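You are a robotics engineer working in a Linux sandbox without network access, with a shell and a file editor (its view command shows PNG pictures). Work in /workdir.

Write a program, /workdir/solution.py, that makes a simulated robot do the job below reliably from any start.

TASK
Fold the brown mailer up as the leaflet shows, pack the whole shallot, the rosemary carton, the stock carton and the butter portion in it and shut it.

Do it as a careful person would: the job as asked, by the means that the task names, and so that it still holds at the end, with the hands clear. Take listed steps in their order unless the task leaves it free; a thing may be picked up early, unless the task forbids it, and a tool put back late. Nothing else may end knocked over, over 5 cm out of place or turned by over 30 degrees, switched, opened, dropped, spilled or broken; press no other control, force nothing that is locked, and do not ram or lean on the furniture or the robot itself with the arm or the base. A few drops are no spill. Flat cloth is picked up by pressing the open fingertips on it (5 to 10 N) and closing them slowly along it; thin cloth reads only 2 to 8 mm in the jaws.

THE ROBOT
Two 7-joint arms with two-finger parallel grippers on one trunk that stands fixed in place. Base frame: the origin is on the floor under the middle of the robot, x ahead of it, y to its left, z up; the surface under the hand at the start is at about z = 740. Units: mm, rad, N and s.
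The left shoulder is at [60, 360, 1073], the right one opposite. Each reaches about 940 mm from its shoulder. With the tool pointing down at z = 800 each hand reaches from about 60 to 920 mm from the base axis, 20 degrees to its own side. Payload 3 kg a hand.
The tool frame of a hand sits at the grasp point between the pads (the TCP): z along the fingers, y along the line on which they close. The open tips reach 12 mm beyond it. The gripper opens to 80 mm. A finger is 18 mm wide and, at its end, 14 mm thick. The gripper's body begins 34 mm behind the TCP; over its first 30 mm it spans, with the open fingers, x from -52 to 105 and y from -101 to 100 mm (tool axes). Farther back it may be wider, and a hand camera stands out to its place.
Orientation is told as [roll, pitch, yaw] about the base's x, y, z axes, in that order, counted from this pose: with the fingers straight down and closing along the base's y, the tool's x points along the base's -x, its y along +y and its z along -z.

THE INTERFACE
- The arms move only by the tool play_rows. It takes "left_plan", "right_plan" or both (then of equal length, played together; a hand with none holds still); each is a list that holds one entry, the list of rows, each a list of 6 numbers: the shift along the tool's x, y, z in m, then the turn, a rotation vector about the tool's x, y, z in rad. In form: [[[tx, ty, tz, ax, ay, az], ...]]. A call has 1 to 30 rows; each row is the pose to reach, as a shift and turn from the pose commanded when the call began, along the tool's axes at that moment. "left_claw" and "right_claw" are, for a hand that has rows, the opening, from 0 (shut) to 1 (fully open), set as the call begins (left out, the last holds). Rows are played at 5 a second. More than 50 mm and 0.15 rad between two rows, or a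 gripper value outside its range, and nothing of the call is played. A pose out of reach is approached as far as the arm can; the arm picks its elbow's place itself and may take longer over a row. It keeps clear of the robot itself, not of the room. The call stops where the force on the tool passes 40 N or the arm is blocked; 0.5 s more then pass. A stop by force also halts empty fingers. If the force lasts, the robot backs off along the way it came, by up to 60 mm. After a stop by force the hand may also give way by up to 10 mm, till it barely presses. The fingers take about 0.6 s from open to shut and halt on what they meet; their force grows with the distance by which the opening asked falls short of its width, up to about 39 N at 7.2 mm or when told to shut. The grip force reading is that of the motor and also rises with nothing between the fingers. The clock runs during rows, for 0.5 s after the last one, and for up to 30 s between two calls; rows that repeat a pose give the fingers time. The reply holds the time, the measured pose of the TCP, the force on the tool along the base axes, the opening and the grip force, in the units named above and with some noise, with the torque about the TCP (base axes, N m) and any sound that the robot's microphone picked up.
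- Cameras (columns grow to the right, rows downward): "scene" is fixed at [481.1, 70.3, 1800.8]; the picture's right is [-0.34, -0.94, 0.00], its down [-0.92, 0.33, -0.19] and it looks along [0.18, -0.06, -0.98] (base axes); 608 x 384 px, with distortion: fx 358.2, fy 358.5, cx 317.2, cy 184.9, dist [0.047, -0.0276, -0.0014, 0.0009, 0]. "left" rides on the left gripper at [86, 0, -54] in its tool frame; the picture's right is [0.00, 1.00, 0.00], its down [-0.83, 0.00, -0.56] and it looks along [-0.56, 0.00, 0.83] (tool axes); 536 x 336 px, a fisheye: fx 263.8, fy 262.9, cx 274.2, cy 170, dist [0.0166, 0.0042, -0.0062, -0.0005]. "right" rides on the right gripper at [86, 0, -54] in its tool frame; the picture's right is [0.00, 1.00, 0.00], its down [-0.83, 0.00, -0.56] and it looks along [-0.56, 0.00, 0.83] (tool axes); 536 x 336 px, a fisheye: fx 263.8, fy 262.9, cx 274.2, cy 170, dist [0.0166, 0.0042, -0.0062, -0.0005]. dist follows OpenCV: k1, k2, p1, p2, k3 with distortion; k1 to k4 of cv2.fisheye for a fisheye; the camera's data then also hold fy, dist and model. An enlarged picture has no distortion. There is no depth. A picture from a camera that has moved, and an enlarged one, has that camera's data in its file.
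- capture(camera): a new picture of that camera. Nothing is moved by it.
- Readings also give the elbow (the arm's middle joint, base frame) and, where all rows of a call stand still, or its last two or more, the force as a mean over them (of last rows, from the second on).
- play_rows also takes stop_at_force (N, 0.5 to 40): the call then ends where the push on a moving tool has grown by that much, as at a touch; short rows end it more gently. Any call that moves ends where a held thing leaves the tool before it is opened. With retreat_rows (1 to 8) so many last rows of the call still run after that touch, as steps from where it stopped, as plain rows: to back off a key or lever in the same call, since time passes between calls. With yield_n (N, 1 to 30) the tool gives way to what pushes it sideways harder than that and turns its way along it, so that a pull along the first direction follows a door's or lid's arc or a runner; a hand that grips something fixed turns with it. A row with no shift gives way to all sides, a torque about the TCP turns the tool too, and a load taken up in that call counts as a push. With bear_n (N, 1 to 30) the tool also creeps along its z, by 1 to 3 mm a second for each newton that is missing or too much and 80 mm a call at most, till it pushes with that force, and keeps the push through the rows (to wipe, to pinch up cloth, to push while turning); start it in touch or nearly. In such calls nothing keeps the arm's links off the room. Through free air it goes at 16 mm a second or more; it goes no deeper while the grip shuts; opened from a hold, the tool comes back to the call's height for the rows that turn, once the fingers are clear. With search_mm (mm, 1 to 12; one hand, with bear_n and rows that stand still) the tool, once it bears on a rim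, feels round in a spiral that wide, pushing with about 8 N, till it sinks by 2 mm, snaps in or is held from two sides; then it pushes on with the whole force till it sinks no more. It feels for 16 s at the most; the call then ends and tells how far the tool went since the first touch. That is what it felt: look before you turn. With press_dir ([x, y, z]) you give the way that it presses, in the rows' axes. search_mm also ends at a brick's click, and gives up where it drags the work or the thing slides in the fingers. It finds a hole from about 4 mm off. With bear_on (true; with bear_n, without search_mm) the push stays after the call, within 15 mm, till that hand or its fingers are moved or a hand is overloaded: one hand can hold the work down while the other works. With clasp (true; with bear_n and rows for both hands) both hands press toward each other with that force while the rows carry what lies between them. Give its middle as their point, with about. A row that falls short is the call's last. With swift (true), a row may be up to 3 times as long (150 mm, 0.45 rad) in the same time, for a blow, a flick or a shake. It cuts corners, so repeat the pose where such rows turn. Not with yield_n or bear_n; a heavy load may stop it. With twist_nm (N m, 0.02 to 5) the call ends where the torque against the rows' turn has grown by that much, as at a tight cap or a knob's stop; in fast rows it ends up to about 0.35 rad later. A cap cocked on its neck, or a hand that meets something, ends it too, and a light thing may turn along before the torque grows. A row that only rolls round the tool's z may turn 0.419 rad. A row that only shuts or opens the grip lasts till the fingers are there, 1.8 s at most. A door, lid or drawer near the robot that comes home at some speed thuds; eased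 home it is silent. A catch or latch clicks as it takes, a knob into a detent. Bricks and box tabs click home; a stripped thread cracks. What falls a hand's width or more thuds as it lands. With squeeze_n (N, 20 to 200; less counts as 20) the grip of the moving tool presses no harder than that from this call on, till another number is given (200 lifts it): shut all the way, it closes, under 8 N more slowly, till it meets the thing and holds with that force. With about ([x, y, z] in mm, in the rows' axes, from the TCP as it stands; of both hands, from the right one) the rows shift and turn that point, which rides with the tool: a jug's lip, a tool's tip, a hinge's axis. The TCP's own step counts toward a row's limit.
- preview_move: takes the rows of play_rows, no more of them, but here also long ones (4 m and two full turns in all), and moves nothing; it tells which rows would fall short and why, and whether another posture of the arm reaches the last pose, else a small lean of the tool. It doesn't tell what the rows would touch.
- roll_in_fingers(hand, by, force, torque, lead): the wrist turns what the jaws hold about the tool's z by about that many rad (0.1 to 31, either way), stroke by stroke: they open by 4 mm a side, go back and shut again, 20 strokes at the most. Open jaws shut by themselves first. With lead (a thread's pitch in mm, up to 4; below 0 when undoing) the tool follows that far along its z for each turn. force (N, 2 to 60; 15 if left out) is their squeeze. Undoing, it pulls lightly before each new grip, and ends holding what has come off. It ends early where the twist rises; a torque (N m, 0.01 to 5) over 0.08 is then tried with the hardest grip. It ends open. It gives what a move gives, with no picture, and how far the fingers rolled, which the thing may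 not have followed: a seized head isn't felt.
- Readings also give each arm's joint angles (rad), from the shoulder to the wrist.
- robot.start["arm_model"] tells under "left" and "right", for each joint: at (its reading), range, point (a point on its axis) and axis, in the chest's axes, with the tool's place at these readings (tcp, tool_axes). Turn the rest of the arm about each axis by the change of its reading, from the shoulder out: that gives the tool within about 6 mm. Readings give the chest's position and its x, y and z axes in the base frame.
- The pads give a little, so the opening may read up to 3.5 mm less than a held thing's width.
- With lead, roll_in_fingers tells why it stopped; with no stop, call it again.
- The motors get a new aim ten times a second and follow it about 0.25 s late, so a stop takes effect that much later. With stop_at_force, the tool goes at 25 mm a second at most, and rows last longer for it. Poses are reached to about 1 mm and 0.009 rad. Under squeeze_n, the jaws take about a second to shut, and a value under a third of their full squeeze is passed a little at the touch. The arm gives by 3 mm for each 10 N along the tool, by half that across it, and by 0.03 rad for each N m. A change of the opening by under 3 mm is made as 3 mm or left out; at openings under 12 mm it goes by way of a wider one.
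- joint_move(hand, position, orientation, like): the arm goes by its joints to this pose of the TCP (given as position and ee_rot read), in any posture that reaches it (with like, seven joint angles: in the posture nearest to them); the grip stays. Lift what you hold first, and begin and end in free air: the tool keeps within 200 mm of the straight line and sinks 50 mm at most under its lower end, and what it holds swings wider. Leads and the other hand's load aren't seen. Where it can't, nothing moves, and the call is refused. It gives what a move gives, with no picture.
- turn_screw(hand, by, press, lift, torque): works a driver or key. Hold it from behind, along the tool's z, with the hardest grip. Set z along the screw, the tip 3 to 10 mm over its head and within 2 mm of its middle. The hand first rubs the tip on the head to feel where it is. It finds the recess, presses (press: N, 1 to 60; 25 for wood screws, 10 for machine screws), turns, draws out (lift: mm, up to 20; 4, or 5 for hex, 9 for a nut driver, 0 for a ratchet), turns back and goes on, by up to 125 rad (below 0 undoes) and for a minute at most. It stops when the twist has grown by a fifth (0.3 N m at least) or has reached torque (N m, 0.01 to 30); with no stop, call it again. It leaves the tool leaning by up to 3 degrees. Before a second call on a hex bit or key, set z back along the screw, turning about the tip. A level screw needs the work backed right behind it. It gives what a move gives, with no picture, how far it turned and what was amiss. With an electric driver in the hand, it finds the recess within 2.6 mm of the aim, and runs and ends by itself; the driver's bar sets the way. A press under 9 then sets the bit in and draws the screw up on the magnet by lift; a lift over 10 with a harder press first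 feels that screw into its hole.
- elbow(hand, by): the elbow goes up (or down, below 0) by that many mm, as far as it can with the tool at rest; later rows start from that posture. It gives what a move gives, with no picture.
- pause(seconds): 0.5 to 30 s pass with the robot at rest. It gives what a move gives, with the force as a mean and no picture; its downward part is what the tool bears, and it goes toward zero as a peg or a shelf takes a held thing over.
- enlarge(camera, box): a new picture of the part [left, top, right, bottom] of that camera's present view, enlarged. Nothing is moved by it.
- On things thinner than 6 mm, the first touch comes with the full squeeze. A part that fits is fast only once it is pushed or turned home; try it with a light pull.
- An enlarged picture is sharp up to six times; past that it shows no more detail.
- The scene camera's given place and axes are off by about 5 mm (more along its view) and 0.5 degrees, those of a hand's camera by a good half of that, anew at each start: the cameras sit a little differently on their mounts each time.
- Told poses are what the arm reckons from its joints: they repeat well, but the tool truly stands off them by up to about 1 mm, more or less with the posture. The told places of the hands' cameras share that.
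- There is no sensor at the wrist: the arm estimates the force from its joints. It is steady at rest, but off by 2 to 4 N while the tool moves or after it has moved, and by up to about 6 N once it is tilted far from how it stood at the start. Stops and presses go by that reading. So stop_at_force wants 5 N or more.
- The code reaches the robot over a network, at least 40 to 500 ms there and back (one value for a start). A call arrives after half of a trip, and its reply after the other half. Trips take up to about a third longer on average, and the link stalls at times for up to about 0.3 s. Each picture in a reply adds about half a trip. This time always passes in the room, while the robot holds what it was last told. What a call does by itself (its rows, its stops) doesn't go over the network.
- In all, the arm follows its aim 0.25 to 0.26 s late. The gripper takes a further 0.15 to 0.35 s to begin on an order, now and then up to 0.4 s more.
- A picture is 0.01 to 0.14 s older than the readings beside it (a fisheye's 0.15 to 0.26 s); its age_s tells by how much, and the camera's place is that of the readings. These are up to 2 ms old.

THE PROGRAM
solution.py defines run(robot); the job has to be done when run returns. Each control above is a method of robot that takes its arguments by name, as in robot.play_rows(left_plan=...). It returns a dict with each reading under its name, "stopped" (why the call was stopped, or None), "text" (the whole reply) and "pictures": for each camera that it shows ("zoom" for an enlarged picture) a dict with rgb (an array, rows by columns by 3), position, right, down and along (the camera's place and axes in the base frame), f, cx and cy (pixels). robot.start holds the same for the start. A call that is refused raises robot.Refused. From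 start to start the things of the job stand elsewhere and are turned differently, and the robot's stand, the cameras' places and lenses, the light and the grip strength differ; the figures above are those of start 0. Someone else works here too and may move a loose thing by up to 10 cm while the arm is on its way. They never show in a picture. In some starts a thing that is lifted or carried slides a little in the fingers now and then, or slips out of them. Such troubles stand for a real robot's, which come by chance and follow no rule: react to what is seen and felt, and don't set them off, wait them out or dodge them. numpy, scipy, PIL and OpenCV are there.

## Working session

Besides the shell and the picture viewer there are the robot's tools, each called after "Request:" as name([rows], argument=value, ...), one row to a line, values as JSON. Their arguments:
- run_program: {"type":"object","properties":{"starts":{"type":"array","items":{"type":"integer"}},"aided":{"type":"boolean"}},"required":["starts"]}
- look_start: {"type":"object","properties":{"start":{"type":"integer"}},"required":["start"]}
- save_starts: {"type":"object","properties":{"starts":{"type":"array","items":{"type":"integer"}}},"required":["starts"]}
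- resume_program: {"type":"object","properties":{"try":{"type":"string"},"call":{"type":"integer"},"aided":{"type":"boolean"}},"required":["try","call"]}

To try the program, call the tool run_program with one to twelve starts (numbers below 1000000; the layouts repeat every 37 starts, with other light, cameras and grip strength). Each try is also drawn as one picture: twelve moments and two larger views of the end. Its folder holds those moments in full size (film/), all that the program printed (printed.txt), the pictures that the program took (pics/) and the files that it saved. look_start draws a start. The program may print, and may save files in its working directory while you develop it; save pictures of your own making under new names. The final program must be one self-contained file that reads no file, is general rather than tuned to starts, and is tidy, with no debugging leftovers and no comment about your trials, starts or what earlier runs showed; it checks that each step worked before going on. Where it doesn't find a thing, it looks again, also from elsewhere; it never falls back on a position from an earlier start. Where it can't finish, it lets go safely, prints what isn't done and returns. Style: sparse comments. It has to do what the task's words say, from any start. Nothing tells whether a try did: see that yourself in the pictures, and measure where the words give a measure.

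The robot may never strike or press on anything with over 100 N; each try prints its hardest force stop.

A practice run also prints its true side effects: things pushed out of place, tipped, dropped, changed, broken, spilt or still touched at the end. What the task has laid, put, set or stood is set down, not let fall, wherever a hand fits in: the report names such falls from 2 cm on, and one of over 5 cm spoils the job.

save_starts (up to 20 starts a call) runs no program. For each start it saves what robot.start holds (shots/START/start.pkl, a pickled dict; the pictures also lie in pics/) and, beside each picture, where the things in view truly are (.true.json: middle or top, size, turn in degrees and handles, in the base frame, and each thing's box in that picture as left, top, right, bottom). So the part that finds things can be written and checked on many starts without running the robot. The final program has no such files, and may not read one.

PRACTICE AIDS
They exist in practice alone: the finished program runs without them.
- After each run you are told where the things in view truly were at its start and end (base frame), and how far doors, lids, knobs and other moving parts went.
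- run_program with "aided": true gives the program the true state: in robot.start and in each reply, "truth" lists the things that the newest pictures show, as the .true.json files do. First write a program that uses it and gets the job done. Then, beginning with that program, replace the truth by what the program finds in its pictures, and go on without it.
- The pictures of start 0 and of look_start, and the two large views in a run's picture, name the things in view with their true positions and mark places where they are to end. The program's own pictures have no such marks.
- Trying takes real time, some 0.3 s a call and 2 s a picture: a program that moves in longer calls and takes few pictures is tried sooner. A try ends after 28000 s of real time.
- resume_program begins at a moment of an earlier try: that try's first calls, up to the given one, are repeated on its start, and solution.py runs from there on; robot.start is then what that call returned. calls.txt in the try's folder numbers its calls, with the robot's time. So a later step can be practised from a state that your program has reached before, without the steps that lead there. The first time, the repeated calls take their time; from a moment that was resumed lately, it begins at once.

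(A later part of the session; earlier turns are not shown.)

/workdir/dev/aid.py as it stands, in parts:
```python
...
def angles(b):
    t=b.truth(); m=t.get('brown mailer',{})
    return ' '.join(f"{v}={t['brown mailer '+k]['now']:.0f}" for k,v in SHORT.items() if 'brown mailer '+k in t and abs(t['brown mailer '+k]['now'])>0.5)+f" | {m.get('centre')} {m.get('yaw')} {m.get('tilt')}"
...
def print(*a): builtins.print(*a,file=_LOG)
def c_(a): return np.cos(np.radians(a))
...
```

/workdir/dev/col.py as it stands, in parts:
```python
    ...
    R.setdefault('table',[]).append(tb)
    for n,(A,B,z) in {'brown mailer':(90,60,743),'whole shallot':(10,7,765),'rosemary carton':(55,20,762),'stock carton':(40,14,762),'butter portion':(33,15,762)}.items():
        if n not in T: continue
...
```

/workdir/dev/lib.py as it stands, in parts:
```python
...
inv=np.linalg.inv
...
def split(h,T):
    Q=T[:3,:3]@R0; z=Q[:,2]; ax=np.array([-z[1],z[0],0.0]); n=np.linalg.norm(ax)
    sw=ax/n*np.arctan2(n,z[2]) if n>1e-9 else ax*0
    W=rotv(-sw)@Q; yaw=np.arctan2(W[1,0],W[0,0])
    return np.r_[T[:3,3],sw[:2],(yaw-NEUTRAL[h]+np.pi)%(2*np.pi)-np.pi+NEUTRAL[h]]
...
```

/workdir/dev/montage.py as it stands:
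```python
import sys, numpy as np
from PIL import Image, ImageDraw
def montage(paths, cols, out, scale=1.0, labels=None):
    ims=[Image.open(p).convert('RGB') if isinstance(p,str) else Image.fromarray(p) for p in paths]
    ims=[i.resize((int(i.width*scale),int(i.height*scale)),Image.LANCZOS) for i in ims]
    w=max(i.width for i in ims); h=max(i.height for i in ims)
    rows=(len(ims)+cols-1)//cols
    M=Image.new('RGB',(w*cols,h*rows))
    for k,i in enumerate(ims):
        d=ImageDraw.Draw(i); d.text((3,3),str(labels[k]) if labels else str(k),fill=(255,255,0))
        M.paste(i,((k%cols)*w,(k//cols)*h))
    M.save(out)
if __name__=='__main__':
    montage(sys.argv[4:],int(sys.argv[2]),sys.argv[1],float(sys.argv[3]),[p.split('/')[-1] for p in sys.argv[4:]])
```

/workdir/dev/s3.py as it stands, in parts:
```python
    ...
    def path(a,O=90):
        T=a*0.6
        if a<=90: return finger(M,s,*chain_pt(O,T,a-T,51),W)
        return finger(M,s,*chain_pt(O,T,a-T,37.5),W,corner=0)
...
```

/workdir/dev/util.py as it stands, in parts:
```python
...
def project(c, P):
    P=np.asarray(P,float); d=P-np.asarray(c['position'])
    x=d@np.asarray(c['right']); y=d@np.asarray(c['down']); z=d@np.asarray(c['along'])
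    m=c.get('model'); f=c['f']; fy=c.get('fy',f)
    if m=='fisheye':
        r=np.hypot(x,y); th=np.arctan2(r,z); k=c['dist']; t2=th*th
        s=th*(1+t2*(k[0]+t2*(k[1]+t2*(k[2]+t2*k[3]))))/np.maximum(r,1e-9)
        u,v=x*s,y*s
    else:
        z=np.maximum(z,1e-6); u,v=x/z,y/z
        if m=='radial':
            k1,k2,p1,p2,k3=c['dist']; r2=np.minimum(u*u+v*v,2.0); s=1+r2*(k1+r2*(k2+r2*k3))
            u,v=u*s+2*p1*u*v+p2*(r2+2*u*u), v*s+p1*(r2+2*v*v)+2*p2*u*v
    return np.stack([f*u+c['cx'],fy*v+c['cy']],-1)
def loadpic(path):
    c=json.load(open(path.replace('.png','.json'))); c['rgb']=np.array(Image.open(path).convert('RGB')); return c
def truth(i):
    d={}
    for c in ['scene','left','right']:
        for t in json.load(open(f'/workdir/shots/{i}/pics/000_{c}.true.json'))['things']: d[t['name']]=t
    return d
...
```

```bash
mkdir -p /workdir/src; cd /workdir; cat > src/a_geom.py <<'EOF'
"""Fold the mailer, pack the four groceries and shut it."""
import re

import cv2
import numpy as np
from numpy.linalg import inv, norm
from scipy.spatial.transform import Rotation

TABLE = 740.0
CARD = 3.2
SIDE = {'left': 1, 'right': -1}
OTHER = {'left': 'right', 'right': 'left'}
DOWN = np.diag([-1.0, 1.0, -1.0])


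class Failed(Exception):
    """A step could not be completed."""


# Geometry: millimetres and degrees, poses as 4 x 4 matrices.

def cos(a):
    return np.cos(np.radians(a))


def sin(a):
    return np.sin(np.radians(a))


def wrap(a, period=360):
    return (a + period / 2) % period - period / 2


def turn(x=0.0, y=0.0, z=0.0):
    return cv2.Rodrigues(np.radians([float(x), float(y), float(z)]))[0]


def turn_of(R):
    return Rotation.from_matrix(R).as_rotvec(degrees=True)


def pose(p, R=None):
    T = np.eye(4)
    T[:3, 3] = p
    if R is not None:
        T[:3, :3] = R
    return T


def axes(x, z):
    z = np.asarray(z, float) / norm(z)
    x = np.asarray(x, float) - z * np.dot(x, z)
    x /= norm(x)
    return np.c_[x, np.cross(z, x), z]


def moved(T, points):
    return np.asarray(points, float) @ T[:3, :3].T + T[:3, 3]


def on_table(x, y, yaw=0.0):
    return pose([x, y, TABLE], turn(z=yaw))


def yaw_of(T):
    return np.degrees(np.arctan2(T[1, 0], T[0, 0]))


def above(x, y, height, yaw=0.0, pitch=0.0):
    return pose([x, y, TABLE + height], turn(z=yaw) @ turn(y=pitch) @ DOWN)


def up(T, d):
    return pose([0, 0, d]) @ T


def back(T, d):
    return T @ pose([0, 0, -d])


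def apart(A, B):
    return norm(A[:3, 3] - B[:3, 3]), norm(turn_of(A[:3, :3].T @ B[:3, :3]))


def blend(A, B, t):
    R = A[:3, :3] @ turn(*turn_of(A[:3, :3].T @ B[:3, :3]) * t)
    return pose(A[:3, 3] + (B[:3, 3] - A[:3, 3]) * t, R)


def steps(keys, n):
    """n even steps from each key to the next, without the first key."""
    keys = np.asarray(keys, float)
    return [a + (b - a) * t for a, b in zip(keys, keys[1:]) for t in np.arange(1, n + 1) / n]


def grid(*ranges):
    return np.stack(np.meshgrid(*ranges, indexing='ij'), -1).reshape(-1, len(ranges)).astype(float)


def rectangle(u0, u1, v0, v1):
    return [(u0, v0), (u1, v0), (u1, v1), (u0, v1)]


def depth_in(outline, points):
    """How far each point lies inside a convex outline (negative outside)."""
    a = np.asarray(outline, float)
    e = np.roll(a, -1, 0) - a
    d = np.asarray(points)[:, None, :2] - a
    cross = (e[:, 0] * d[..., 1] - e[:, 1] * d[..., 0]) / norm(e, axis=1)
    return np.maximum(cross.min(1), (-cross).min(1))


# The mailer's frame: origin under the middle of its floor, u to the right, v toward the lid.
# Side s is -1 (left) or 1 (right). A crease is given by a point on it and its outward normal.

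def crease(u, v, nu, nv, angle):
    p = np.array([u, v, CARD / 2])
    R = turn(nv * angle, -nu * angle)
    return pose(p - R @ p, R)


def panel_table():
    ear = [(105, 72), (169, 72), (169, 114), (145, 127), (105, 130)]
    wing = [(97, 133.5), (107, 136), (124.5, 150), (140, 172.5), (150.3, 191), (150.3, 239.5), (97, 258)]
    flap = [(-92, 266.6), (92, 266.6), (92, 305), (86, 317), (72, 323), (-72, 323), (-86, 317), (-92, 305)]
    table = {
        'floor': (None, (0, 0, 0, 0), rectangle(-108.2, 108.2, -69, 69)),
        'front': ('floor', (0, -69, 0, -1), rectangle(-105, 105, -132, -69)),
        'back': ('floor', (0, 69, 0, 1), rectangle(-105, 105, 69, 132.2)),
        'lid': ('back', (0, 132.2, 0, 1), rectangle(-97, 97, 132.2, 266.6)),
        'flap': ('lid', (0, 266.6, 0, 1), flap)}
    for s in (-1, 1):
        for name, parent, u, outline in (
                ('front ear', 'front', 105, [(u, -v) for u, v in ear]),
                ('back ear', 'back', 105, ear),
                ('wing', 'lid', 97, wing),
                ('outer', 'floor', 108.2, rectangle(108.2, 171.3, -70, 70)),
                ('top', ('outer', s), 171.3, rectangle(171.3, 178, -68, 68)),
                ('inner', ('top', s), 178, [(178, -66), (239, -63), (239, 63), (178, 66)])):
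            table[name, s] = parent, (s * u, 0, s, 0), [(s * a, b) for a, b in outline]
    return table


PANELS = panel_table()


def fold(name, angle):
    return crease(*PANELS[name][1], angle)


class Shape:
    """Flat slabs, sampled along their rims and over their faces. The state holds x, y, yaw and angles."""

    def __init__(self, outlines, thickness, spacing):
        self.thickness = thickness
        self.rims, self.faces = [], []
        for outline in outlines:
            a = np.asarray(outline, float)
            rim = [p + (q - p) * (k + 0.5) / n
                   for p, q in zip(a, np.roll(a, -1, 0))
                   for n in [max(1, round(norm(q - p) / spacing))] for k in range(n)]
            self.rims.append(np.c_[rim, np.zeros(len(rim))])
            cells = grid(*[np.arange(lo + spacing, hi, 2 * spacing) for lo, hi in zip(a.min(0), a.max(0))])
            cells = cells[depth_in(a, cells) > 0] if len(cells) else cells
            self.faces.append(np.c_[cells, np.full(len(cells), thickness / 2)])
        ends = np.cumsum([0] + [len(rim) for rim in self.rims])
        self.spans = [np.arange(a, b) for a, b in zip(ends, ends[1:])]
        self.next = np.concatenate([np.roll(span, -1) for span in self.spans])
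        self.prior = np.concatenate([np.roll(span, 1) for span in self.spans])

    def frames(self, state):
        return [up(frame_of(state), state.get('rise', 0))]

    def rim(self, state):
        """The lower and the upper rim points, 2 x n x 3."""
        frames = self.frames(state)
        return np.array([np.concatenate([moved(T, rim + [0, 0, z]) for T, rim in zip(frames, self.rims)])
                         for z in (0, self.thickness)])

    def face(self, state):
        return np.concatenate([moved(T, face) for T, face in zip(self.frames(state), self.faces)])


class Blank(Shape):
    def frames(self, state):
        placed = {None: frame_of(state)}
        for name, (parent, _, _) in PANELS.items():
            placed[name] = placed[parent] @ fold(name, state[name]) if state.get(name) else placed[parent]
        return [placed[name] for name in PANELS]


def frame_of(state):
    return on_table(state['x'], state['y'], state['yaw'])


def placed_at(state, M):
    return {**state, 'x': M[0, 3], 'y': M[1, 3], 'yaw': yaw_of(M)}


MAILER = Blank([outline for _, _, outline in PANELS.values()], CARD, 7)
EOF
cat > src/b_vision.py <<'EOF'


# Vision. Colours are told relative to the table's: warmth is log(R / B), green and light likewise.

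def ramp(x, lo, hi):
    return np.clip((x - lo) / (hi - lo), 0, 1)


COLOURS = {
    'table': lambda w, g, l: (w < 0.17) & (np.abs(g) < 0.1),
    'card': lambda w, g, l: (w > 0.55) & (w < 1.05) & (g > -0.035) & (g < 0.11),
    'shallot': lambda w, g, l: (w > 0.7) & (g < -0.035),
    'rosemary': lambda w, g, l: (w < 0.7) & (g > 0.13),
    'stock': lambda w, g, l: (w > 0.8) & (g > 0.15),
    'butter': lambda w, g, l: (w > 0.25) & (w < 0.55) & (np.abs(g - 0.02) < 0.06) & (l > -0.35)}


class Camera:
    """What is learnt about one camera: the error of its mount and the table's colour in it."""

    def __init__(self, name):
        self.name = name
        self.error = np.zeros(6)
        self.tint = None


class View:
    def __init__(self, camera, picture):
        self.camera, self.picture = camera, picture
        self.told = pose(picture['position'], np.c_[picture['right'], picture['down'], picture['along']])
        self.rgb = cv2.GaussianBlur(picture['rgb'].astype(np.float32), (0, 0), 0.7) + 2
        r, g, b = np.log(self.rgb).transpose(2, 0, 1)
        colour = np.dstack([r - b, g - (r + b) / 2, (r + g + b) / 3])
        cloth = self.read(colour, grid(range(350, 760, 8), range(-480, 480, 8), [TABLE]))
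        cloth = cloth[np.isfinite(cloth[:, 0]) & (cloth[:, 2] > 3.3)]
        if camera.tint is None:
            camera.tint = np.median(cloth[cloth[:, 0] <= np.percentile(cloth[:, 0], 45)], 0)
        plain = cloth[np.abs(cloth[:, 0] - camera.tint[0]) < 0.1, 2]
        light = np.median(plain) if len(plain) > 50 else camera.tint[2]
        self.colour = (colour - [*camera.tint[:2], light]).transpose(2, 0, 1)
        self.bright = colour[..., 2] > 2.7
        self.masks = {}

    def place(self, error=None):
        error = self.camera.error if error is None else error
        return self.told @ pose(error[:3], turn(*error[3:]))

    def project(self, points, error=None):
        c = self.picture
        x, y, z = np.moveaxis(moved(inv(self.place(error)), points), -1, 0)
        if c.get('model') == 'fisheye':
            r = np.hypot(x, y) + 1e-9
            angle = np.minimum(np.arctan2(r, z), 1.6)
            scale = angle * np.polyval(np.r_[c['dist'][::-1], 1], angle ** 2) / r
            u, v = x * scale, y * scale
        else:
            u, v = x / np.maximum(z, 1), y / np.maximum(z, 1)
            if c.get('dist') is not None:
                k1, k2, p1, p2, k3 = c['dist']
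                r2 = np.minimum(u * u + v * v, 2)
                scale = np.polyval([k3, k2, k1, 1], r2)
                u, v = (u * scale + 2 * p1 * u * v + p2 * (r2 + 2 * u * u),
                        v * scale + 2 * p2 * u * v + p1 * (r2 + 2 * v * v))
        return np.stack([c['f'] * u + c['cx'], c.get('fy', c['f']) * v + c['cy']], -1)

    def read(self, image, points):
        return pixels(image, self.project(points))

    def mask(self, *kinds):
        if kinds not in self.masks:
            shown = np.any([COLOURS[kind](*self.colour) for kind in kinds], 0) & self.bright
            self.masks[kinds] = shown.astype(np.float32)
        return self.masks[kinds]

    def shows(self, points, *kinds):
        return self.read(self.mask(*kinds), points) > 0.5


def pixels(image, uv):
    """Interpolated image values; NaN outside the picture."""
    flat = np.clip(uv.reshape(-1, 2), -9, 9999).astype(np.float32)
    padded = np.r_[flat, np.zeros((-len(flat) % 1024 or 1024, 2), np.float32)].reshape(-1, 1024, 2)
    values = cv2.remap(image.astype(np.float32, copy=False), padded, None, cv2.INTER_LINEAR, borderValue=[np.nan] * 4)
    return values.reshape(-1, *image.shape[2:])[:len(flat)].reshape(*uv.shape[:-1], *image.shape[2:])


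def silhouette(shape, view, uv):
    cover = np.zeros(view.rgb.shape[:2], np.uint8)
    corners = np.round(np.clip(uv, -3000, 3000) * 8).astype(np.int32)
    for span in shape.spans:
        for mix in (0, 0.5, 1):
            outline = corners[0, span] + np.round(mix * (corners[1, span] - corners[0, span])).astype(np.int32)
            cv2.fillPoly(cover, [outline], 1, shift=3)
    return cover


def find_edges(shape, state, view, kind, reach):
    """Pairs outline points of the shape with the nearest step from its colour to the ground's."""
    rim = shape.rim(state)
    uv = view.project(rim)
    middle = uv.mean(0)
    normal = (middle[shape.next] - middle[shape.prior])[:, ::-1] * [1, -1]
    normal /= norm(normal, axis=1, keepdims=True) + 1e-9
    for span in shape.spans:
        normal[span] *= np.sign(((middle[span] - middle[span].mean(0)) * normal[span]).sum(1, keepdims=True))
    level = ((uv[1] - uv[0]) * normal).sum(1) > 0
    outer = np.where(level[:, None], uv[1], uv[0])
    cover = silhouette(shape, view, uv)
    index = np.flatnonzero((pixels(cover, outer + 3 * normal) < 0.1) & (pixels(cover, outer + 6 * normal) < 0.1))
    if not len(index):
        return index, np.zeros(0), np.zeros((0, 2)), np.zeros((0, 2)), 0
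    outer, normal, level = outer[index], normal[index], level[index].astype(int)
    per_mm = view.picture['f'] / norm(rim[0, index] - view.told[:3, 3], axis=1)
    limit = np.maximum(2.0, reach * per_mm)
    t = np.arange(-np.ceil(limit.max()) - 5, np.ceil(limit.max()) + 5.1, 0.5)
    line = outer[:, None] + t[:, None] * normal[:, None]
    own = view.mask(kind) if kind == 'card' else closed(view.mask(kind))
    ground = view.mask('table') if kind == 'card' else view.mask('table', 'card') * (1 - own)
    inside, outside = np.nan_to_num(pixels(own, line)), np.nan_to_num(pixels(ground, line))
    before = np.mean([np.roll(inside, k, 1) for k in (3, 5, 7)], 0)
    after = np.mean([np.roll(outside, -k, 1) for k in (4, 6, 8)], 0)
    step = (before > 0.6) & (after > 0.6) & (np.abs(t) <= limit[:, None])
    step &= np.roll(outside, -2, 1) + np.roll(inside, 1, 1) > 0.5
    nearest = np.where(step, np.abs(t), 1e9).argmin(1)
    found = step[np.arange(len(index)), nearest]
    wrong = (inside[:, (t > 2) & (t < 5)].mean(1) > 0.7) | (outside[:, (t < -2) & (t > -5)].mean(1) > 0.7)
    window = np.clip(nearest[:, None] + np.arange(-9, 10), 0, len(t) - 1)
    around = np.take_along_axis(line, window[..., None], 1)
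    if kind == 'card':
        rgb = np.nan_to_num(pixels(view.rgb, around))
        excess = rgb[..., 0] - np.exp(view.camera.tint[0]) * rgb[..., 2]
        low, high = excess[:, -3:].mean(1, keepdims=True), excess[:, :3].mean(1, keepdims=True)
        share = np.clip((excess - low) / np.maximum(high - low, 1), 0, 1)
    else:
        share = (np.take_along_axis(inside, window, 1) + 1 - np.take_along_axis(outside, window, 1)) / 2
    offset = t[nearest] - 4.75 + 0.5 * share.sum(1)
    seen = outer + offset[:, None] * normal
    return index[found], level[found], normal[found], seen[found], int((wrong & ~found).sum())


def closed(mask):
    return cv2.morphologyEx(mask, cv2.MORPH_CLOSE, cv2.getStructuringElement(cv2.MORPH_ELLIPSE, (9, 9)))


def fit(shape, state, doubt, views, kind='card', reaches=(25, 15, 8, 4, 2.5), calibrate=False):
    """Fits the entries of the state named in doubt (their prior spreads) to the outlines seen.

    Returns the new state, the spread left in each entry, and the share and number of outline points that agree.
    """
    keys = list(doubt)
    cameras = list({view.camera.name: view.camera for view in views}.values()) if calibrate else []
    spread = np.array([doubt[key] for key in keys], float)
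    for camera in cameras:
        spread = np.r_[spread, np.repeat([3, 0.3], 3) * (1.7 if camera.name == 'scene' else 1)]
    start = np.r_[[state.get(key, 0.0) for key in keys], np.zeros(6 * len(cameras))]
    x = np.concatenate([start[:len(keys)]] + [camera.error for camera in cameras])

    def state_of(values):
        return {**state, **dict(zip(keys, values))}

    for reach in reaches:
        pairs = [find_edges(shape, state_of(x), view, kind, reach) for view in views]
        rims = [shape.rim(state_of(x))] + [shape.rim(state_of(x + 0.1 * e)) for e in np.eye(len(x))[:len(keys)]]
        rows, misses, weights = [], [], []
        for view, (index, level, normal, seen, _) in zip(views, pairs):
            def miss(rim, error=None):
                return ((view.project(rim[level, index], error) - seen) * normal).sum(1) * mm
            if len(index):
                mm = norm(rims[0][0, index] - view.told[:3, 3], axis=1) / view.picture['f']
                now = miss(rims[0])
                J = np.zeros((len(index), len(x)))
                J[:, :len(keys)] = np.array([miss(rim) - now for rim in rims[1:]]).T / 0.1
                if calibrate:
                    k = len(keys) + 6 * cameras.index(view.camera)
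                    J[:, k:k + 6] = np.array([miss(rims[0], view.camera.error + 0.02 * e) - now
                                              for e in np.eye(6)]).T / 0.02
                rows.append(J)
                misses.append(now)
                weights.append(0.25 / (0.5 + (0.6 * mm) ** 2))
        if not rows:
            return state, dict(doubt), 0.0, 0
        J, now, weight = np.concatenate(rows), np.concatenate(misses), np.concatenate(weights)
        change = np.zeros(len(x))
        for _ in range(4):
            w = weight / (1 + ((now + J @ change) / (0.35 * reach)) ** 2)
            H = J.T @ (w[:, None] * J) + np.diag(spread ** -2.0)
            change = -np.linalg.solve(H, J.T @ (w * now) + (x - start) / spread ** 2)
        x = x + change
        for k, camera in enumerate(cameras):
            camera.error = x[len(keys) + 6 * k:][:6]
    agree = len(now)
    return state_of(x), dict(zip(keys, np.sqrt(np.diag(inv(H))))), agree / (agree + sum(p[4] for p in pairs)), agree


def search(shape, state, views, kind, radius, step, yaws):
    """The place near the given one where the shape covers the most of its colour and the least table."""
    body = moved(inv(frame_of(state)), shape.face(state))
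    body = body[::max(1, len(body) // 150)]
    span = np.arange(-radius - norm(body, axis=1).max() - 2 * step, radius + norm(body, axis=1).max() + 2 * step, step)
    shifts = grid(*[np.arange(-(radius // step), radius // step + 1)] * 2).astype(int)
    heights, layer = np.unique(np.round(body[:, 2] / 12) * 12 + shape.thickness / 2, return_inverse=True)
    cells = grid(heights + TABLE, span + state['x'], span + state['y'])[:, [1, 2, 0]]
    votes = sum(np.nan_to_num(view.read(view.mask(kind) - view.mask('table'), cells)) for view in views)
    votes = votes.reshape(len(heights), len(span), len(span))
    best = -np.inf, state
    for yaw in state['yaw'] + np.asarray(yaws):
        cell = np.round((body @ turn(z=yaw).T - span[0])[:, :2] / step).astype(int)
        score = votes[layer, cell[:, 0] + shifts[:, :1], cell[:, 1] + shifts[:, 1:]].sum(1)
        score -= 1e-3 * norm(shifts, axis=1)
        dx, dy = shifts[score.argmax()] * step
        if score.max() > best[0]:
            best = score.max(), {**state, 'x': state['x'] + dx, 'y': state['y'] + dy, 'yaw': yaw}
    return best[1]


def scan(state, key, angles, views):
    """The crease angle at which the mailer's outline explains the pictures best; ties go to the expected one."""
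    scores = np.zeros(len(angles))
    for k, angle in enumerate(angles):
        rim = MAILER.rim({**state, key: angle})
        for view in views:
            mm = norm(rim.mean((0, 1)) - view.told[:3, 3]) / view.picture['f']
            cover = silhouette(MAILER, view, view.project(rim)) > 0
            scores[k] += (view.mask('card')[cover].sum() - view.mask('table')[cover].sum()) * mm ** 2
    return angles[np.argmax(scores - 4 * np.abs(np.asarray(angles) - state.get(key, 0)))]
EOF
cat > dev/vt.py <<'EOF'
import sys,time; sys.path.insert(0,'/workdir/dev')
from util import loadpic, truth, glob, json
from montage import montage
for f in sorted(glob.glob('/workdir/src/[a-d]_*.py')): exec(compile(open(f).read(),f,'exec'))
np.set_printoptions(precision=2,suppress=True,linewidth=200)
def tframe(t):
    m=t['brown mailer']; c=np.array(m['centre'],float); a=m['yaw']
    loc={'left outer wall':(-108.2,0),'right outer wall':(108.2,0),'front wall':(0,-69),'back wall':(0,69)}
    for k,l in (('left inner wall',(-178,0)),('right inner wall',(178,0)),('lid',(0,132.2)),('tuck flap',(0,266.6))):
        if 'brown mailer '+k in t and abs(t['brown mailer '+k]['pivot'][2]-741.6)<1.5: loc[k]=l
    A=[(0,0)];B=[c[:2]]
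    for k,l in loc.items():
        if 'brown mailer '+k in t: A.append(l); B.append(t['brown mailer '+k]['pivot'][:2])
    A=np.array(A,float);B=np.array(B,float)
    if len(A)>2:
        a0=A-A.mean(0); b0=B-B.mean(0); a=np.degrees(np.arctan2((a0[:,0]*b0[:,1]-a0[:,1]*b0[:,0]).sum(),(a0*b0).sum()))
        c[:2]=B.mean(0)-turn(z=a)[:2,:2]@A.mean(0)
    return on_table(c[0],c[1],a)
def err(st,M): d=inv(M)@frame_of(st); return np.array([d[0,3],d[1,3],yaw_of(d)])
def load(d,cams=None):
    cams=cams or {n:Camera(n) for n in ('scene','left','right')}; V=[]
    for p in sorted(glob.glob(d+'/pics/*.png')):
        n=p.split('_')[-1][:-4]; c=loadpic(p)
        if '/000' in p: continue
        v=View(cams['scene' if n=='zoom' else n],c); v.path=p; V.append(v)
    return cams,V
def draw(v,shape,st,kind='card',reach=3,sc=2):
    im=cv2.resize(v.picture['rgb'],None,fx=sc,fy=sc,interpolation=cv2.INTER_CUBIC); im=np.clip(im*min(2.0,230/np.percentile(im,98)),0,255).astype(np.uint8)
    uv=v.project(shape.rim(st))
    for sp in shape.spans: cv2.polylines(im,[np.round(np.clip((uv[1,sp]+.5)*sc-.5,-5000,5000)*8).astype(np.int32)],True,(255,255,0),1,cv2.LINE_AA,3)
    for p in find_edges(shape,st,v,kind,reach)[3]: cv2.circle(im,tuple(np.round(((p+.5)*sc-.5)*8).astype(int).tolist()),12,(255,0,0),-1,cv2.LINE_AA,3)
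    return im
EOF
cat > dev/v1.py <<'EOF'
exec(open('/workdir/dev/vt.py').read())
for i in (10,12,13,15,20,31,32,33):
    cams,V=load(f'runs/072_start{i}'); M=tframe(truth(i)); t0=time.time()
    st=search(MAILER,dict(x=540,y=0,yaw=0),V[:3],'card',320,10,range(0,360,6)); e0=err(st,M); t1=time.time()
    st,sp,q,n=fit(MAILER,st,dict(x=50,y=50,yaw=20),V[:8],reaches=(30,20,12,8,5,3,2.5),calibrate=True)
    print(i,e0,err(st,M),np.array(list(sp.values())),round(q,2),n,round(t1-t0,1),round(time.time()-t1,1),*[c.error for c in cams.values()])
    for v in V: s2,sp,q,n=fit(MAILER,st,dict(x=10,y=10,yaw=3),[v],reaches=(4,2.5)); print('    ',v.camera.name,err(s2,M),round(q,2),n,end='')
    print()
    if i==13: montage([draw(v,MAILER,st) for v in (V[1],V[3],V[4],V[9])],2,'view/a.png',.75)
EOF
python3 dev/v1.py
```

```text
10 [-1.12 -2.77  0.56] [ 0.84  1.35 -0.06] [0.23 0.21 0.05] 1.0 1659 0.5 0.2 [-0.92  1.44 -7.17 -0.3   0.22  0.07] [-0.54  1.12 -0.34 -0.12 -0.34  0.28] [ 1.02  1.08 -4.41 -0.09 -0.23  0.18]
     left [ 1.06  1.28 -0.09] 1.0 194     right [ 0.98  1.13 -0.  ] 1.0 213     scene [ 0.46  1.31 -0.04] 1.0 243     scene [ 1.    1.36 -0.06] 0.99 198     left [ 1.23  1.47 -0.05] 0.99 166     right [ 0.41  1.33 -0.11] 1.0 213     left [0.84 1.57 0.  ] 1.0 201     right [ 0.79  1.33 -0.11] 1.0 220     left [ 1.5   0.46 -0.22] 0.99 78     right [0.29 0.79 0.02] 1.0 126
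12 [1.71 1.5  2.37] [1.42 0.64 0.16] [0.26 0.21 0.06] 0.99 1306 0.3 0.2 [-2.44 -0.1  -0.1   0.1  -0.28  0.1 ] [-0.21 -1.52 -0.55 -0.29 -0.05 -0.48] [ 2.74 -0.41  3.61 -0.13  0.06 -0.19]
     left [1.33 0.15 0.26] 1.0 196     right [1.13 0.84 0.14] 0.99 190     scene [2.17 0.85 0.2 ] 1.0 74     scene [1.3  0.64 0.18] 1.0 78     left [ 1.29 -0.16  0.25] 1.0 142     right [1.48 0.85 0.14] 0.99 220     left [2.05 0.21 0.25] 0.99 189     right [1.49 0.76 0.1 ] 0.99 219     left [ 1.9  -1.71  0.46] 1.0 89     right [1.05 0.99 0.08] 0.99 139
13 [-6.6  14.55 -0.16] [-0.57  0.34  0.07] [0.3  0.21 0.06] 0.99 1557 0.3 0.2 [ 0.82  2.33 10.92 -0.47  0.   -0.27] [ 1.83  1.45  2.62 -0.04  0.23  0.13] [-4.07  3.06  7.93 -0.01  0.03 -0.09]
     left [-0.62 -0.34  0.18] 1.0 184     right [-1.33  0.9   0.1 ] 0.97 176     scene [-0.66  1.    0.07] 1.0 223     scene [-0.53  0.15  0.06] 0.99 206     left [-0.23 -0.22  0.22] 1.0 189     right [-0.34  0.75 -0.02] 0.99 165     left [ 0.03 -0.22  0.16] 1.0 213     right [-0.49  0.55 -0.06] 0.99 195     left [-0.55 -0.37  0.21] 1.0 108     right [-1.5   1.19  0.05] 0.97 68
15 [6.36 4.16 2.55] [ 0.42  1.11 -0.03] [0.22 0.21 0.06] 1.0 1503 0.3 0.2 [-3.81  3.94  7.7  -0.25  0.38  0.24] [ 5.96 -0.28 -1.79 -0.06 -0.08 -0.03] [ 1.19  1.56 -2.69 -0.14  0.01 -0.02]
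     left [ 0.16  1.02 -0.11] 1.0 177     right [0.83 0.96 0.02] 0.99 213     scene [ 0.84  1.38 -0.01] 1.0 168     scene [0.19 1.04 0.01] 0.99 152     left [ 0.59  1.36 -0.05] 1.0 143     right [ 0.24  1.18 -0.04] 1.0 203     left [-0.39  1.2  -0.16] 1.0 217     right [ 0.63  1.03 -0.05] 1.0 228     left [ 1.25  0.01 -0.24] 1.0 88     right [0.64 1.2  0.07] 0.99 135
20 [-11.01  -3.65  -1.96] [ 0.32 -1.38  0.03] [0.28 0.35 0.09] 1.0 1374 0.3 0.2 [ 1.94 -0.18  4.08 -0.13  0.39 -0.3 ] [-2.95  1.44  0.5  -0.17  0.26 -0.2 ] [ 0.52 -0.93 -3.01 -0.13 -0.11  0.3 ]
     left [-0.48 -2.18  0.04] 1.0 115     right [-0.06 -1.37  0.03] 1.0 138     scene [ 0.78 -0.9   0.07] 1.0 248     scene [ 0.15 -1.52  0.02] 1.0 234     left [ 0.89 -1.98  0.15] 1.0 99     right [ 0.39 -1.11  0.05] 0.99 217     left [ 0.56 -1.46  0.08] 1.0 161     right [ 0.4  -1.45  0.  ] 0.99 164     left [-0.66 -3.73 -0.05] 1.0 64     right [-0.28 -0.3   0.  ] 0.98 119
31 [-4.49  3.72 -2.66] [-0.68  0.4  -0.09] [0.23 0.23 0.05] 1.0 1746 0.3 0.3 [ 2.58 -1.46  9.3   0.13  0.06  0.52] [ 1.04 -1.37 -1.28 -0.09 -0.25  0.08] [ 2.57  0.96 -1.5  -0.43 -0.19  0.05]
     left [-1.51  0.67 -0.17] 1.0 220     right [-0.47  0.56 -0.  ] 1.0 235     scene [-0.75 -0.25 -0.08] 1.0 249     scene [-0.62  0.56 -0.08] 0.99 208     left [-1.33  0.12 -0.04] 1.0 179     right [-0.39  0.51 -0.11] 1.0 220     left [-0.66  0.31 -0.07] 0.99 207     right [-0.47  0.24 -0.13] 0.99 225     left [-2.91  0.49 -0.12] 1.0 116     right [ 0.89  0.02 -0.11] 1.0 130
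32 [-11.46   4.65  -2.06] [0.87 1.27 0.07] [0.21 0.21 0.07] 1.0 1542 0.3 0.2 [ 4.4  -1.8   5.99 -0.11  0.52  0.7 ] [ 0.6  -1.54  0.68  0.01 -0.28 -0.37] [ 0.61 -1.72  3.89  0.19 -0.08 -0.39]
     left [-0.53  1.1   0.09] 1.0 183     right [0.79 1.22 0.1 ] 0.99 231     scene [0.37 1.22 0.09] 1.0 158     scene [1.07 1.32 0.1 ] 1.0 158     left [ 2.06 -0.17 -0.07] 1.0 127     right [0.73 1.71 0.01] 1.0 223     left [0.39 1.38 0.04] 1.0 225     right [1.13 0.94 0.01] 1.0 238     left [3.95 0.84 0.02] 1.0 106     right [0.63 0.73 0.19] 0.99 141
33 [2.91 3.75 1.79] [-0.98 -0.39 -0.07] [0.23 0.24 0.05] 1.0 1641 0.3 0.2 [ 0.38  2.41 -3.54 -0.4   0.5   0.25] [ 3.2  -0.5  -0.9  -0.17 -0.04  0.38] [ 3.01 -2.15 -0.77 -0.1  -0.14  0.14]
     left [-1.36 -0.39 -0.14] 1.0 220     right [-0.68 -0.27  0.02] 1.0 211     scene [-0.9  -0.29 -0.04] 1.0 253     scene [-0.94 -0.5  -0.05] 0.98 129     left [-1.33 -0.31 -0.09] 1.0 181     right [-0.87 -0.42 -0.13] 1.0 195     left [-0.96 -0.55 -0.  ] 0.99 222     right [-0.87 -0.39 -0.1 ] 0.99 207     left [-1.46 -0.83 -0.13] 1.0 98     right [ 0.25 -0.63 -0.08] 1.0 120
```

View /workdir/view/a.png

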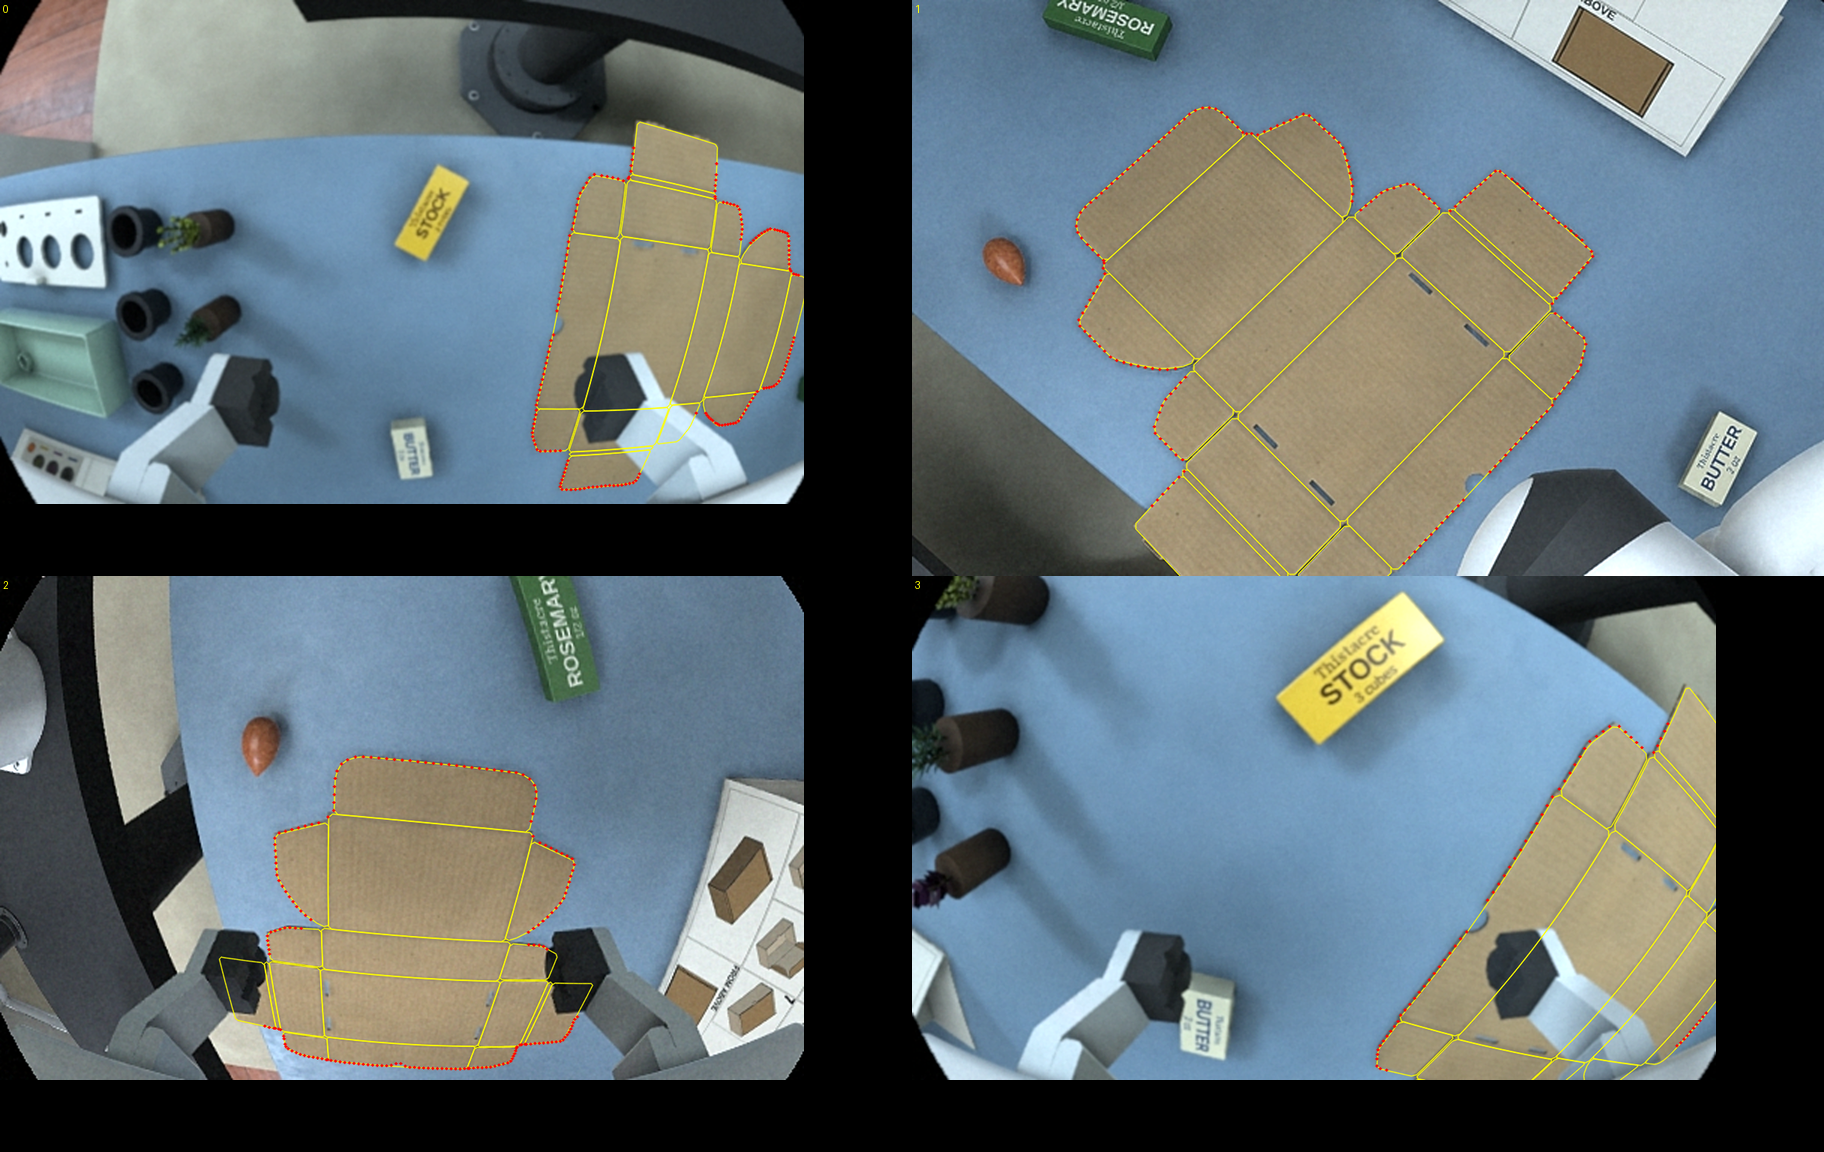

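```bash
cd /workdir; cat > dev/v2.py <<'EOF'
exec(open('/workdir/dev/vt.py').read())
D=[]
for i in (10,12,13,15,20,31,32,33):
    cams,V=load(f'runs/072_start{i}'); M=tframe(truth(i))
    st=search(MAILER,dict(x=540,y=0,yaw=0),V[:3],'card',320,10,range(0,360,6))
    st,sp,q,n=fit(MAILER,st,dict(x=50,y=50,yaw=20),V,reaches=(30,20,12,8,5,3,2.5),calibrate=True)
    print(i,frame_of(st)[:2,3]-M[:2,3],*[c.error for c in cams.values()])
    rim=MAILER.rim(st)
    for k,v in enumerate(V):
        idx,lv,nm,seen,_=find_edges(MAILER,st,v,'card',3)
        mm=norm(rim[0,idx]-v.told[:3,3],axis=1)/v.picture['f']; r=((seen-v.project(rim[lv,idx]))*nm).sum(1)
        side=((v.project(rim[0,idx])-v.project(rim[1,idx]))*nm).sum(1)
        D+=[(i,k,a,b,c,d) for a,b,c,d in zip(idx,r,mm,side)]
D=np.array(D); np.save('/tmp/res.npy',D)
for lo,hi in ((-9,-1),(-1,-.5),(-.5,0),(0,.5),(.5,1),(1,1.5),(1.5,9)):
    m=(D[:,5]>lo)&(D[:,5]<=hi); print('side px',lo,hi,m.sum(),'res px',D[m,3].mean().round(2),D[m,3].std().round(2))
P=np.concatenate(MAILER.rims); names=[n for n,s in zip(PANELS,MAILER.spans) for _ in s]
for j in range(len(P)):
    m=(D[:,2]==j)&(D[:,5]<0.3)
    if m.sum()>8 and abs(np.median(D[m,3]*D[m,4]))>0.7: print(names[j],P[j,:2].round(),m.sum(),np.median(D[m,3]*D[m,4]).round(1),end='; ')
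EOF
python3 dev/v2.py
```

```text
10 [ 0.97 -1.22] [-0.91  1.44 -7.18 -0.3   0.22  0.04] [-0.51  1.39 -0.17 -0.08 -0.35  0.27] [ 0.46  1.01 -4.17 -0.1  -0.19  0.18]
12 [1.51 0.25] [-2.4  -0.09 -0.08  0.1  -0.28  0.09] [ 0.86 -1.73  0.3  -0.3  -0.13 -0.54] [ 2.43 -0.73  3.76 -0.17  0.09 -0.2 ]
13 [-0.54  0.36] [ 0.84  2.34 10.9  -0.47  0.   -0.29] [ 2.28  1.36  2.89 -0.06  0.19  0.11] [-4.55  2.48  8.28 -0.08  0.07 -0.1 ]
15 [ 1.23 -0.07] [-3.64  3.9   7.77 -0.25  0.38  0.23] [ 6.21 -0.49 -1.59 -0.09 -0.09 -0.02] [ 1.23  1.31 -2.66 -0.17  0.01 -0.01]
20 [ 0.18 -0.91] [ 1.79 -0.05  3.97 -0.14  0.37 -0.34] [-3.36  1.54  1.37 -0.16  0.31 -0.23] [-0.17 -0.69 -2.66 -0.12 -0.05  0.24]
31 [-0.28 -0.75] [ 2.57 -1.46  9.3   0.13  0.06  0.53] [ 1.46 -2.35 -0.64 -0.2  -0.26  0.09] [ 2.05 -0.02 -0.96 -0.54 -0.15  0.05]
32 [ 1.32 -0.73] [ 4.41 -1.78  5.97 -0.11  0.52  0.68] [ 0.81 -2.21  1.92 -0.05 -0.21 -0.34] [ 0.28 -1.23  4.04  0.25 -0.04 -0.38]
33 [ 0.42 -0.94] [ 0.39  2.39 -3.53 -0.4   0.5   0.25] [ 3.25 -0.84 -0.81 -0.2  -0.04  0.37] [ 2.63 -2.99 -0.36 -0.2  -0.12  0.14]
side px -9 -1 3218 res px -0.12 0.39
side px -1 -0.5 2989 res px -0.04 0.38
side px -0.5 0 2623 res px 0.07 0.44
side px 0 0.5 2134 res px 0.05 0.46
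side px 0.5 1 1672 res px -0.06 0.47
side px 1 1.5 965 res px -0.29 0.5
side px 1.5 9 436 res px -0.44 0.48
front [-102. -132.] 49 -0.7; front [ -10. -132.] 18 -2.4; front [  -4. -132.] 10 -5.6; front [   4. -132.] 11 -5.8; front [  10. -132.] 25 -2.0; ('front ear', -1) [-169.  -76.] 27 -0.7; ('back ear', -1) [-169.   76.] 32 -0.7; ('wing', -1) [-140.  243.] 46 1.0; ('wing', -1) [-134.  245.] 46 1.0; ('wing', -1) [-127.  248.] 46 1.0; ('wing', -1) [-120.  250.] 45 1.2; ('wing', -1) [-114.  252.] 45 1.2; ('wing', -1) [-107.  255.] 44 1.4; ('wing', -1) [-100.  257.] 25 1.2; ('top', -1) [-175.  -68.] 29 -1.5; ('top', -1) [-175.   68.] 32 -1.5; ('inner', -1) [-239.  -46.] 31 1.2; ('inner', -1) [-239.  -38.] 30 1.2; ('inner', -1) [-239.  -32.] 32 1.2; ('inner', -1) [-239.   32.] 31 1.1; ('inner', -1) [-239.   38.] 30 1.0; ('inner', -1) [-239.   46.] 33 0.9; ('inner', -1) [-239.   60.] 32 -1.0; ('inner', -1) [-236.   63.] 33 -1.1; ('wing', 1) [140. 243.] 43 1.0; ('wing', 1) [134. 245.] 43 1.2; ('wing', 1) [127. 248.] 45 1.3; ('wing', 1) [120. 250.] 44 1.2; ('wing', 1) [114. 252.] 44 1.2; ('wing', 1) [107. 255.] 42 1.4; ('wing', 1) [100. 257.] 22 1.2; ('top', 1) [175. -68.] 33 -1.4; ('top', 1) [175.  68.] 25 -1.5; ('inner', 1) [239. -46.] 39 1.1; ('inner', 1) [239. -38.] 39 1.2; ('inner', 1) [239. -32.] 39 1.4; ('inner', 1) [239.  24.] 45 0.8; ('inner', 1) [239.  32.] 44 1.1; ('inner', 1) [239.  38.] 45 1.1; ('inner', 1) [239.  46.] 44 0.9; 
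```

```bash
cd /workdir; python3 - <<'EOF'
s=open('src/a_geom.py').read()
s=s.replace("(150.3, 239.5), (97, 258)]","(150.3, 240.5), (97, 259.3)]").replace("rectangle(171.3, 178, -68, 68)","rectangle(171.3, 178, -66.5, 66.5)")
s+='''
GOODS = {'butter': (75, 38, 22), 'rosemary': (120, 45, 22), 'stock': (88, 34, 22), 'shallot': (54, 34, 31)}
'''
open('src/a_geom.py','w').write(s)
EOF
cat >> src/b_vision.py <<'EOF'


def find_item(name, views, x=550, y=0, radius=700):
    """The best-fitting place of a grocery, lying on its face or on its side, or None."""
    length, width, height = GOODS[name]
    xs, ys = (np.arange(max(lo, c - radius), min(hi, c + radius), 4.0) for c, lo, hi in ((x, 130, 960), (y, -720, 720)))
    cells = grid(xs, ys, [TABLE + 0.7 * height])
    spots = []
    for view in views:
        shown = np.nan_to_num(view.read(closed(view.mask(name)), cells)) > 0.5
        _, _, stats, centres = cv2.connectedComponentsWithStats(shown.reshape(len(xs), len(ys)).astype(np.uint8))
        for area, (j, i) in zip(stats[1:, 4] * 16 / (length * width), centres[1:]):
            if 0.3 < area < 2.6:
                spots.append((abs(np.log(area / 1.1)), np.array([xs[0] + 4 * i, ys[0] + 4 * j])))
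    found, tried = [], []
    for _, spot in sorted(spots, key=lambda entry: entry[0]):
        if len(tried) < 8 and all(norm(spot - other) > 25 for other in tried):
            tried.append(spot)
            for size in [(length, width, height)] + [(length, height, width)] * (name != 'shallot'):
                found.append(fit_item(name, size, views, *spot))
    best = max(found, key=lambda item: item['score'], default=None)
    return best if best and best['score'] > 0.3 else None


def fit_item(name, size, views, x, y):
    length, width, height = size
    state = {'x': x, 'y': y, 'yaw': 0.0, 'size': size}
    if name == 'shallot':
        shape = Shape([[(25 * cos(a), 16.5 * sin(a)) for a in range(0, 360, 15)]], 10, 3)
        state['rise'] = 10.5
    else:
        shape = Shape([rectangle(-length / 2, length / 2, -width / 2, width / 2)], height, 4)
    state = search(shape, state, views, name, 21, 3, range(0, 180, 8))
    state, _, share, count = fit(shape, state, {'x': 10, 'y': 10, 'yaw': 15}, views, name, (10, 6, 4, 3))
    face = shape.face(state)
    filled = [view.read(closed(view.mask(name)), face) for view in views]
    filled = max(np.nan_to_num(values).mean() for values in filled)
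    return {**state, 'score': share ** 2 * min(1, 1.3 * filled) * min(1, count / (0.55 * len(shape.next)))}
EOF
cat > dev/v3.py <<'EOF'
exec(open('/workdir/dev/vt.py').read())
N={'butter':'butter portion','rosemary':'rosemary carton','stock':'stock carton','shallot':'whole shallot'}
def show(n,it,T):
    t=T[N[n]]
    if it is None: print(' ',n,'None',end=''); return
    print(' ',n,'(%.0f %.0f %.0f) s%.2f'%(it['x']-t['centre'][0],it['y']-t['centre'][1],wrap(it['yaw']-t['yaw'],180),it['score']),'' if it['size']==GOODS[n] else 'SIDE',end='')
if __name__=='__main__':
  for i in (10,12,13,15,20,31,32,33):
    cams,V=load(f'runs/072_start{i}'); T=truth(i)
    st=search(MAILER,dict(x=540,y=0,yaw=0),V[:3],'card',320,10,range(0,360,6))
    st,sp,q,n=fit(MAILER,st,dict(x=50,y=50,yaw=20),V[:8],reaches=(30,20,12,8,5,3,2.5),calibrate=True)
    t0=time.time(); print(i,end='')
    for n in N: show(n,find_item(n,V[:3]+V[4:8]),T)
    print(' ',round(time.time()-t0,1)); print('  A',end='')
    for n in N: show(n,find_item(n,V[:2]),T)
    print(); print('  near',end='')
    for n in N: show(n,find_item(n,[V[8 if T[N[n]]['centre'][1]>0 else 9]],*T[N[n]]['centre'][:2],150),T)
    print()
EOF
python3 dev/v3.py
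```

```text
10  butter (-0 0 1) s0.45   rosemary (2 -2 -0) s0.97   stock (0 -1 -1) s0.86   shallot (-0 1 1) s1.00   4.1
  A  butter None  rosemary (2 -1 -0) s1.00   stock (0 -1 -1) s1.00   shallot (-1 2 -1) s1.00 
  near  butter None  rosemary (2 -2 -0) s1.00   stock None  shallot (-0 2 2) s1.00 
12  butter (-128 5 85) s1.00   rosemary (-0 -0 -0) s1.00   stock (2 0 -0) s0.92   shallot (-3 -1 0) s1.00   4.3
  A  butter (2 -1 -0) s1.00   rosemary (-1 -1 -0) s1.00   stock (1 -0 -1) s1.00   shallot (-4 -1 2) s1.00 
  near  butter (1 0 0) s1.00   rosemary (-2 -1 -0) s1.00   stock (1 0 -0) s1.00   shallot (-3 -0 3) s1.00 
13  butter (-1 -0 0) s0.93   rosemary (-2 -0 -0) s1.00   stock (-0 0 -0) s0.72   shallot (-0 2 2) s1.00   3.8
  A  butter (-0 -1 -0) s1.00   rosemary (-2 -0 -0) s1.00   stock (-1 0 0) s1.00   shallot (-1 3 -1) s1.00 
  near  butter (-1 -0 1) s1.00   rosemary (-3 0 0) s0.82   stock (-0 -0 0) s0.73   shallot (-0 5 0) s1.00 
15  butter (1 -1 0) s0.97   rosemary (1 1 -0) s1.00   stock (2 -1 1) s0.78   shallot (3 3 4) s1.00   3.1
  A  butter (2 -1 -1) s1.00   rosemary (1 1 0) s1.00   stock (2 -0 0) s1.00   shallot (2 3 3) s1.00 
  near  butter None  rosemary (1 1 -0) s1.00   stock (2 0 0) s1.00   shallot None
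20  butter (-1 -2 -1) s0.64   rosemary (0 -2 -0) s1.00   stock (-0 -1 1) s0.73   shallot (2 -0 -0) s1.00   2.7
  A  butter (-0 -2 -2) s1.00   rosemary (0 -2 -0) s1.00   stock (-1 -1 1) s1.00   shallot (0 0 -0) s1.00 
  near  butter (0 -1 -1) s1.00   rosemary (0 -2 -1) s0.79   stock (1 -0 2) s1.00   shallot (0 1 -1) s1.00 
31  butter (-1 -1 0) s1.00   rosemary (1 -1 1) s1.00   stock (-0 -1 1) s0.99   shallot (1 -4 -1) s1.00   3.1
  A  butter (-0 -0 1) s1.00   rosemary (0 -1 0) s1.00   stock (0 -2 1) s1.00   shallot (0 -4 -1) s1.00 
  near  butter (-0 1 0) s1.00   rosemary (0 -1 0) s1.00   stock (0 -0 1) s1.00   shallot (1 -3 -4) s1.00 
32  butter (2 -0 -0) s0.81   rosemary (0 0 0) s1.00   stock (1 0 0) s1.00   shallot (-4 1 1) s1.00   2.9
  A  butter (2 -0 -0) s1.00   rosemary (0 1 0) s1.00   stock (2 -0 0) s1.00   shallot (-4 2 2) s1.00 
  near  butter None  rosemary (1 -1 0) s1.00   stock (2 0 0) s1.00   shallot (-4 2 0) s1.00 
33  butter (-1 0 0) s1.00   rosemary (1 0 0) s1.00   stock (-0 -1 1) s0.84   shallot (6 -1 -1) s1.00   2.9
  A  butter (-0 -0 -0) s1.00   rosemary (2 0 0) s1.00   stock (0 -1 0) s1.00   shallot (4 -0 0) s1.00 
  near  butter (-0 0 -0) s1.00   rosemary (2 1 0) s1.00   stock (-0 -0 0) s1.00   shallot (5 0 -0) s1.00 
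```

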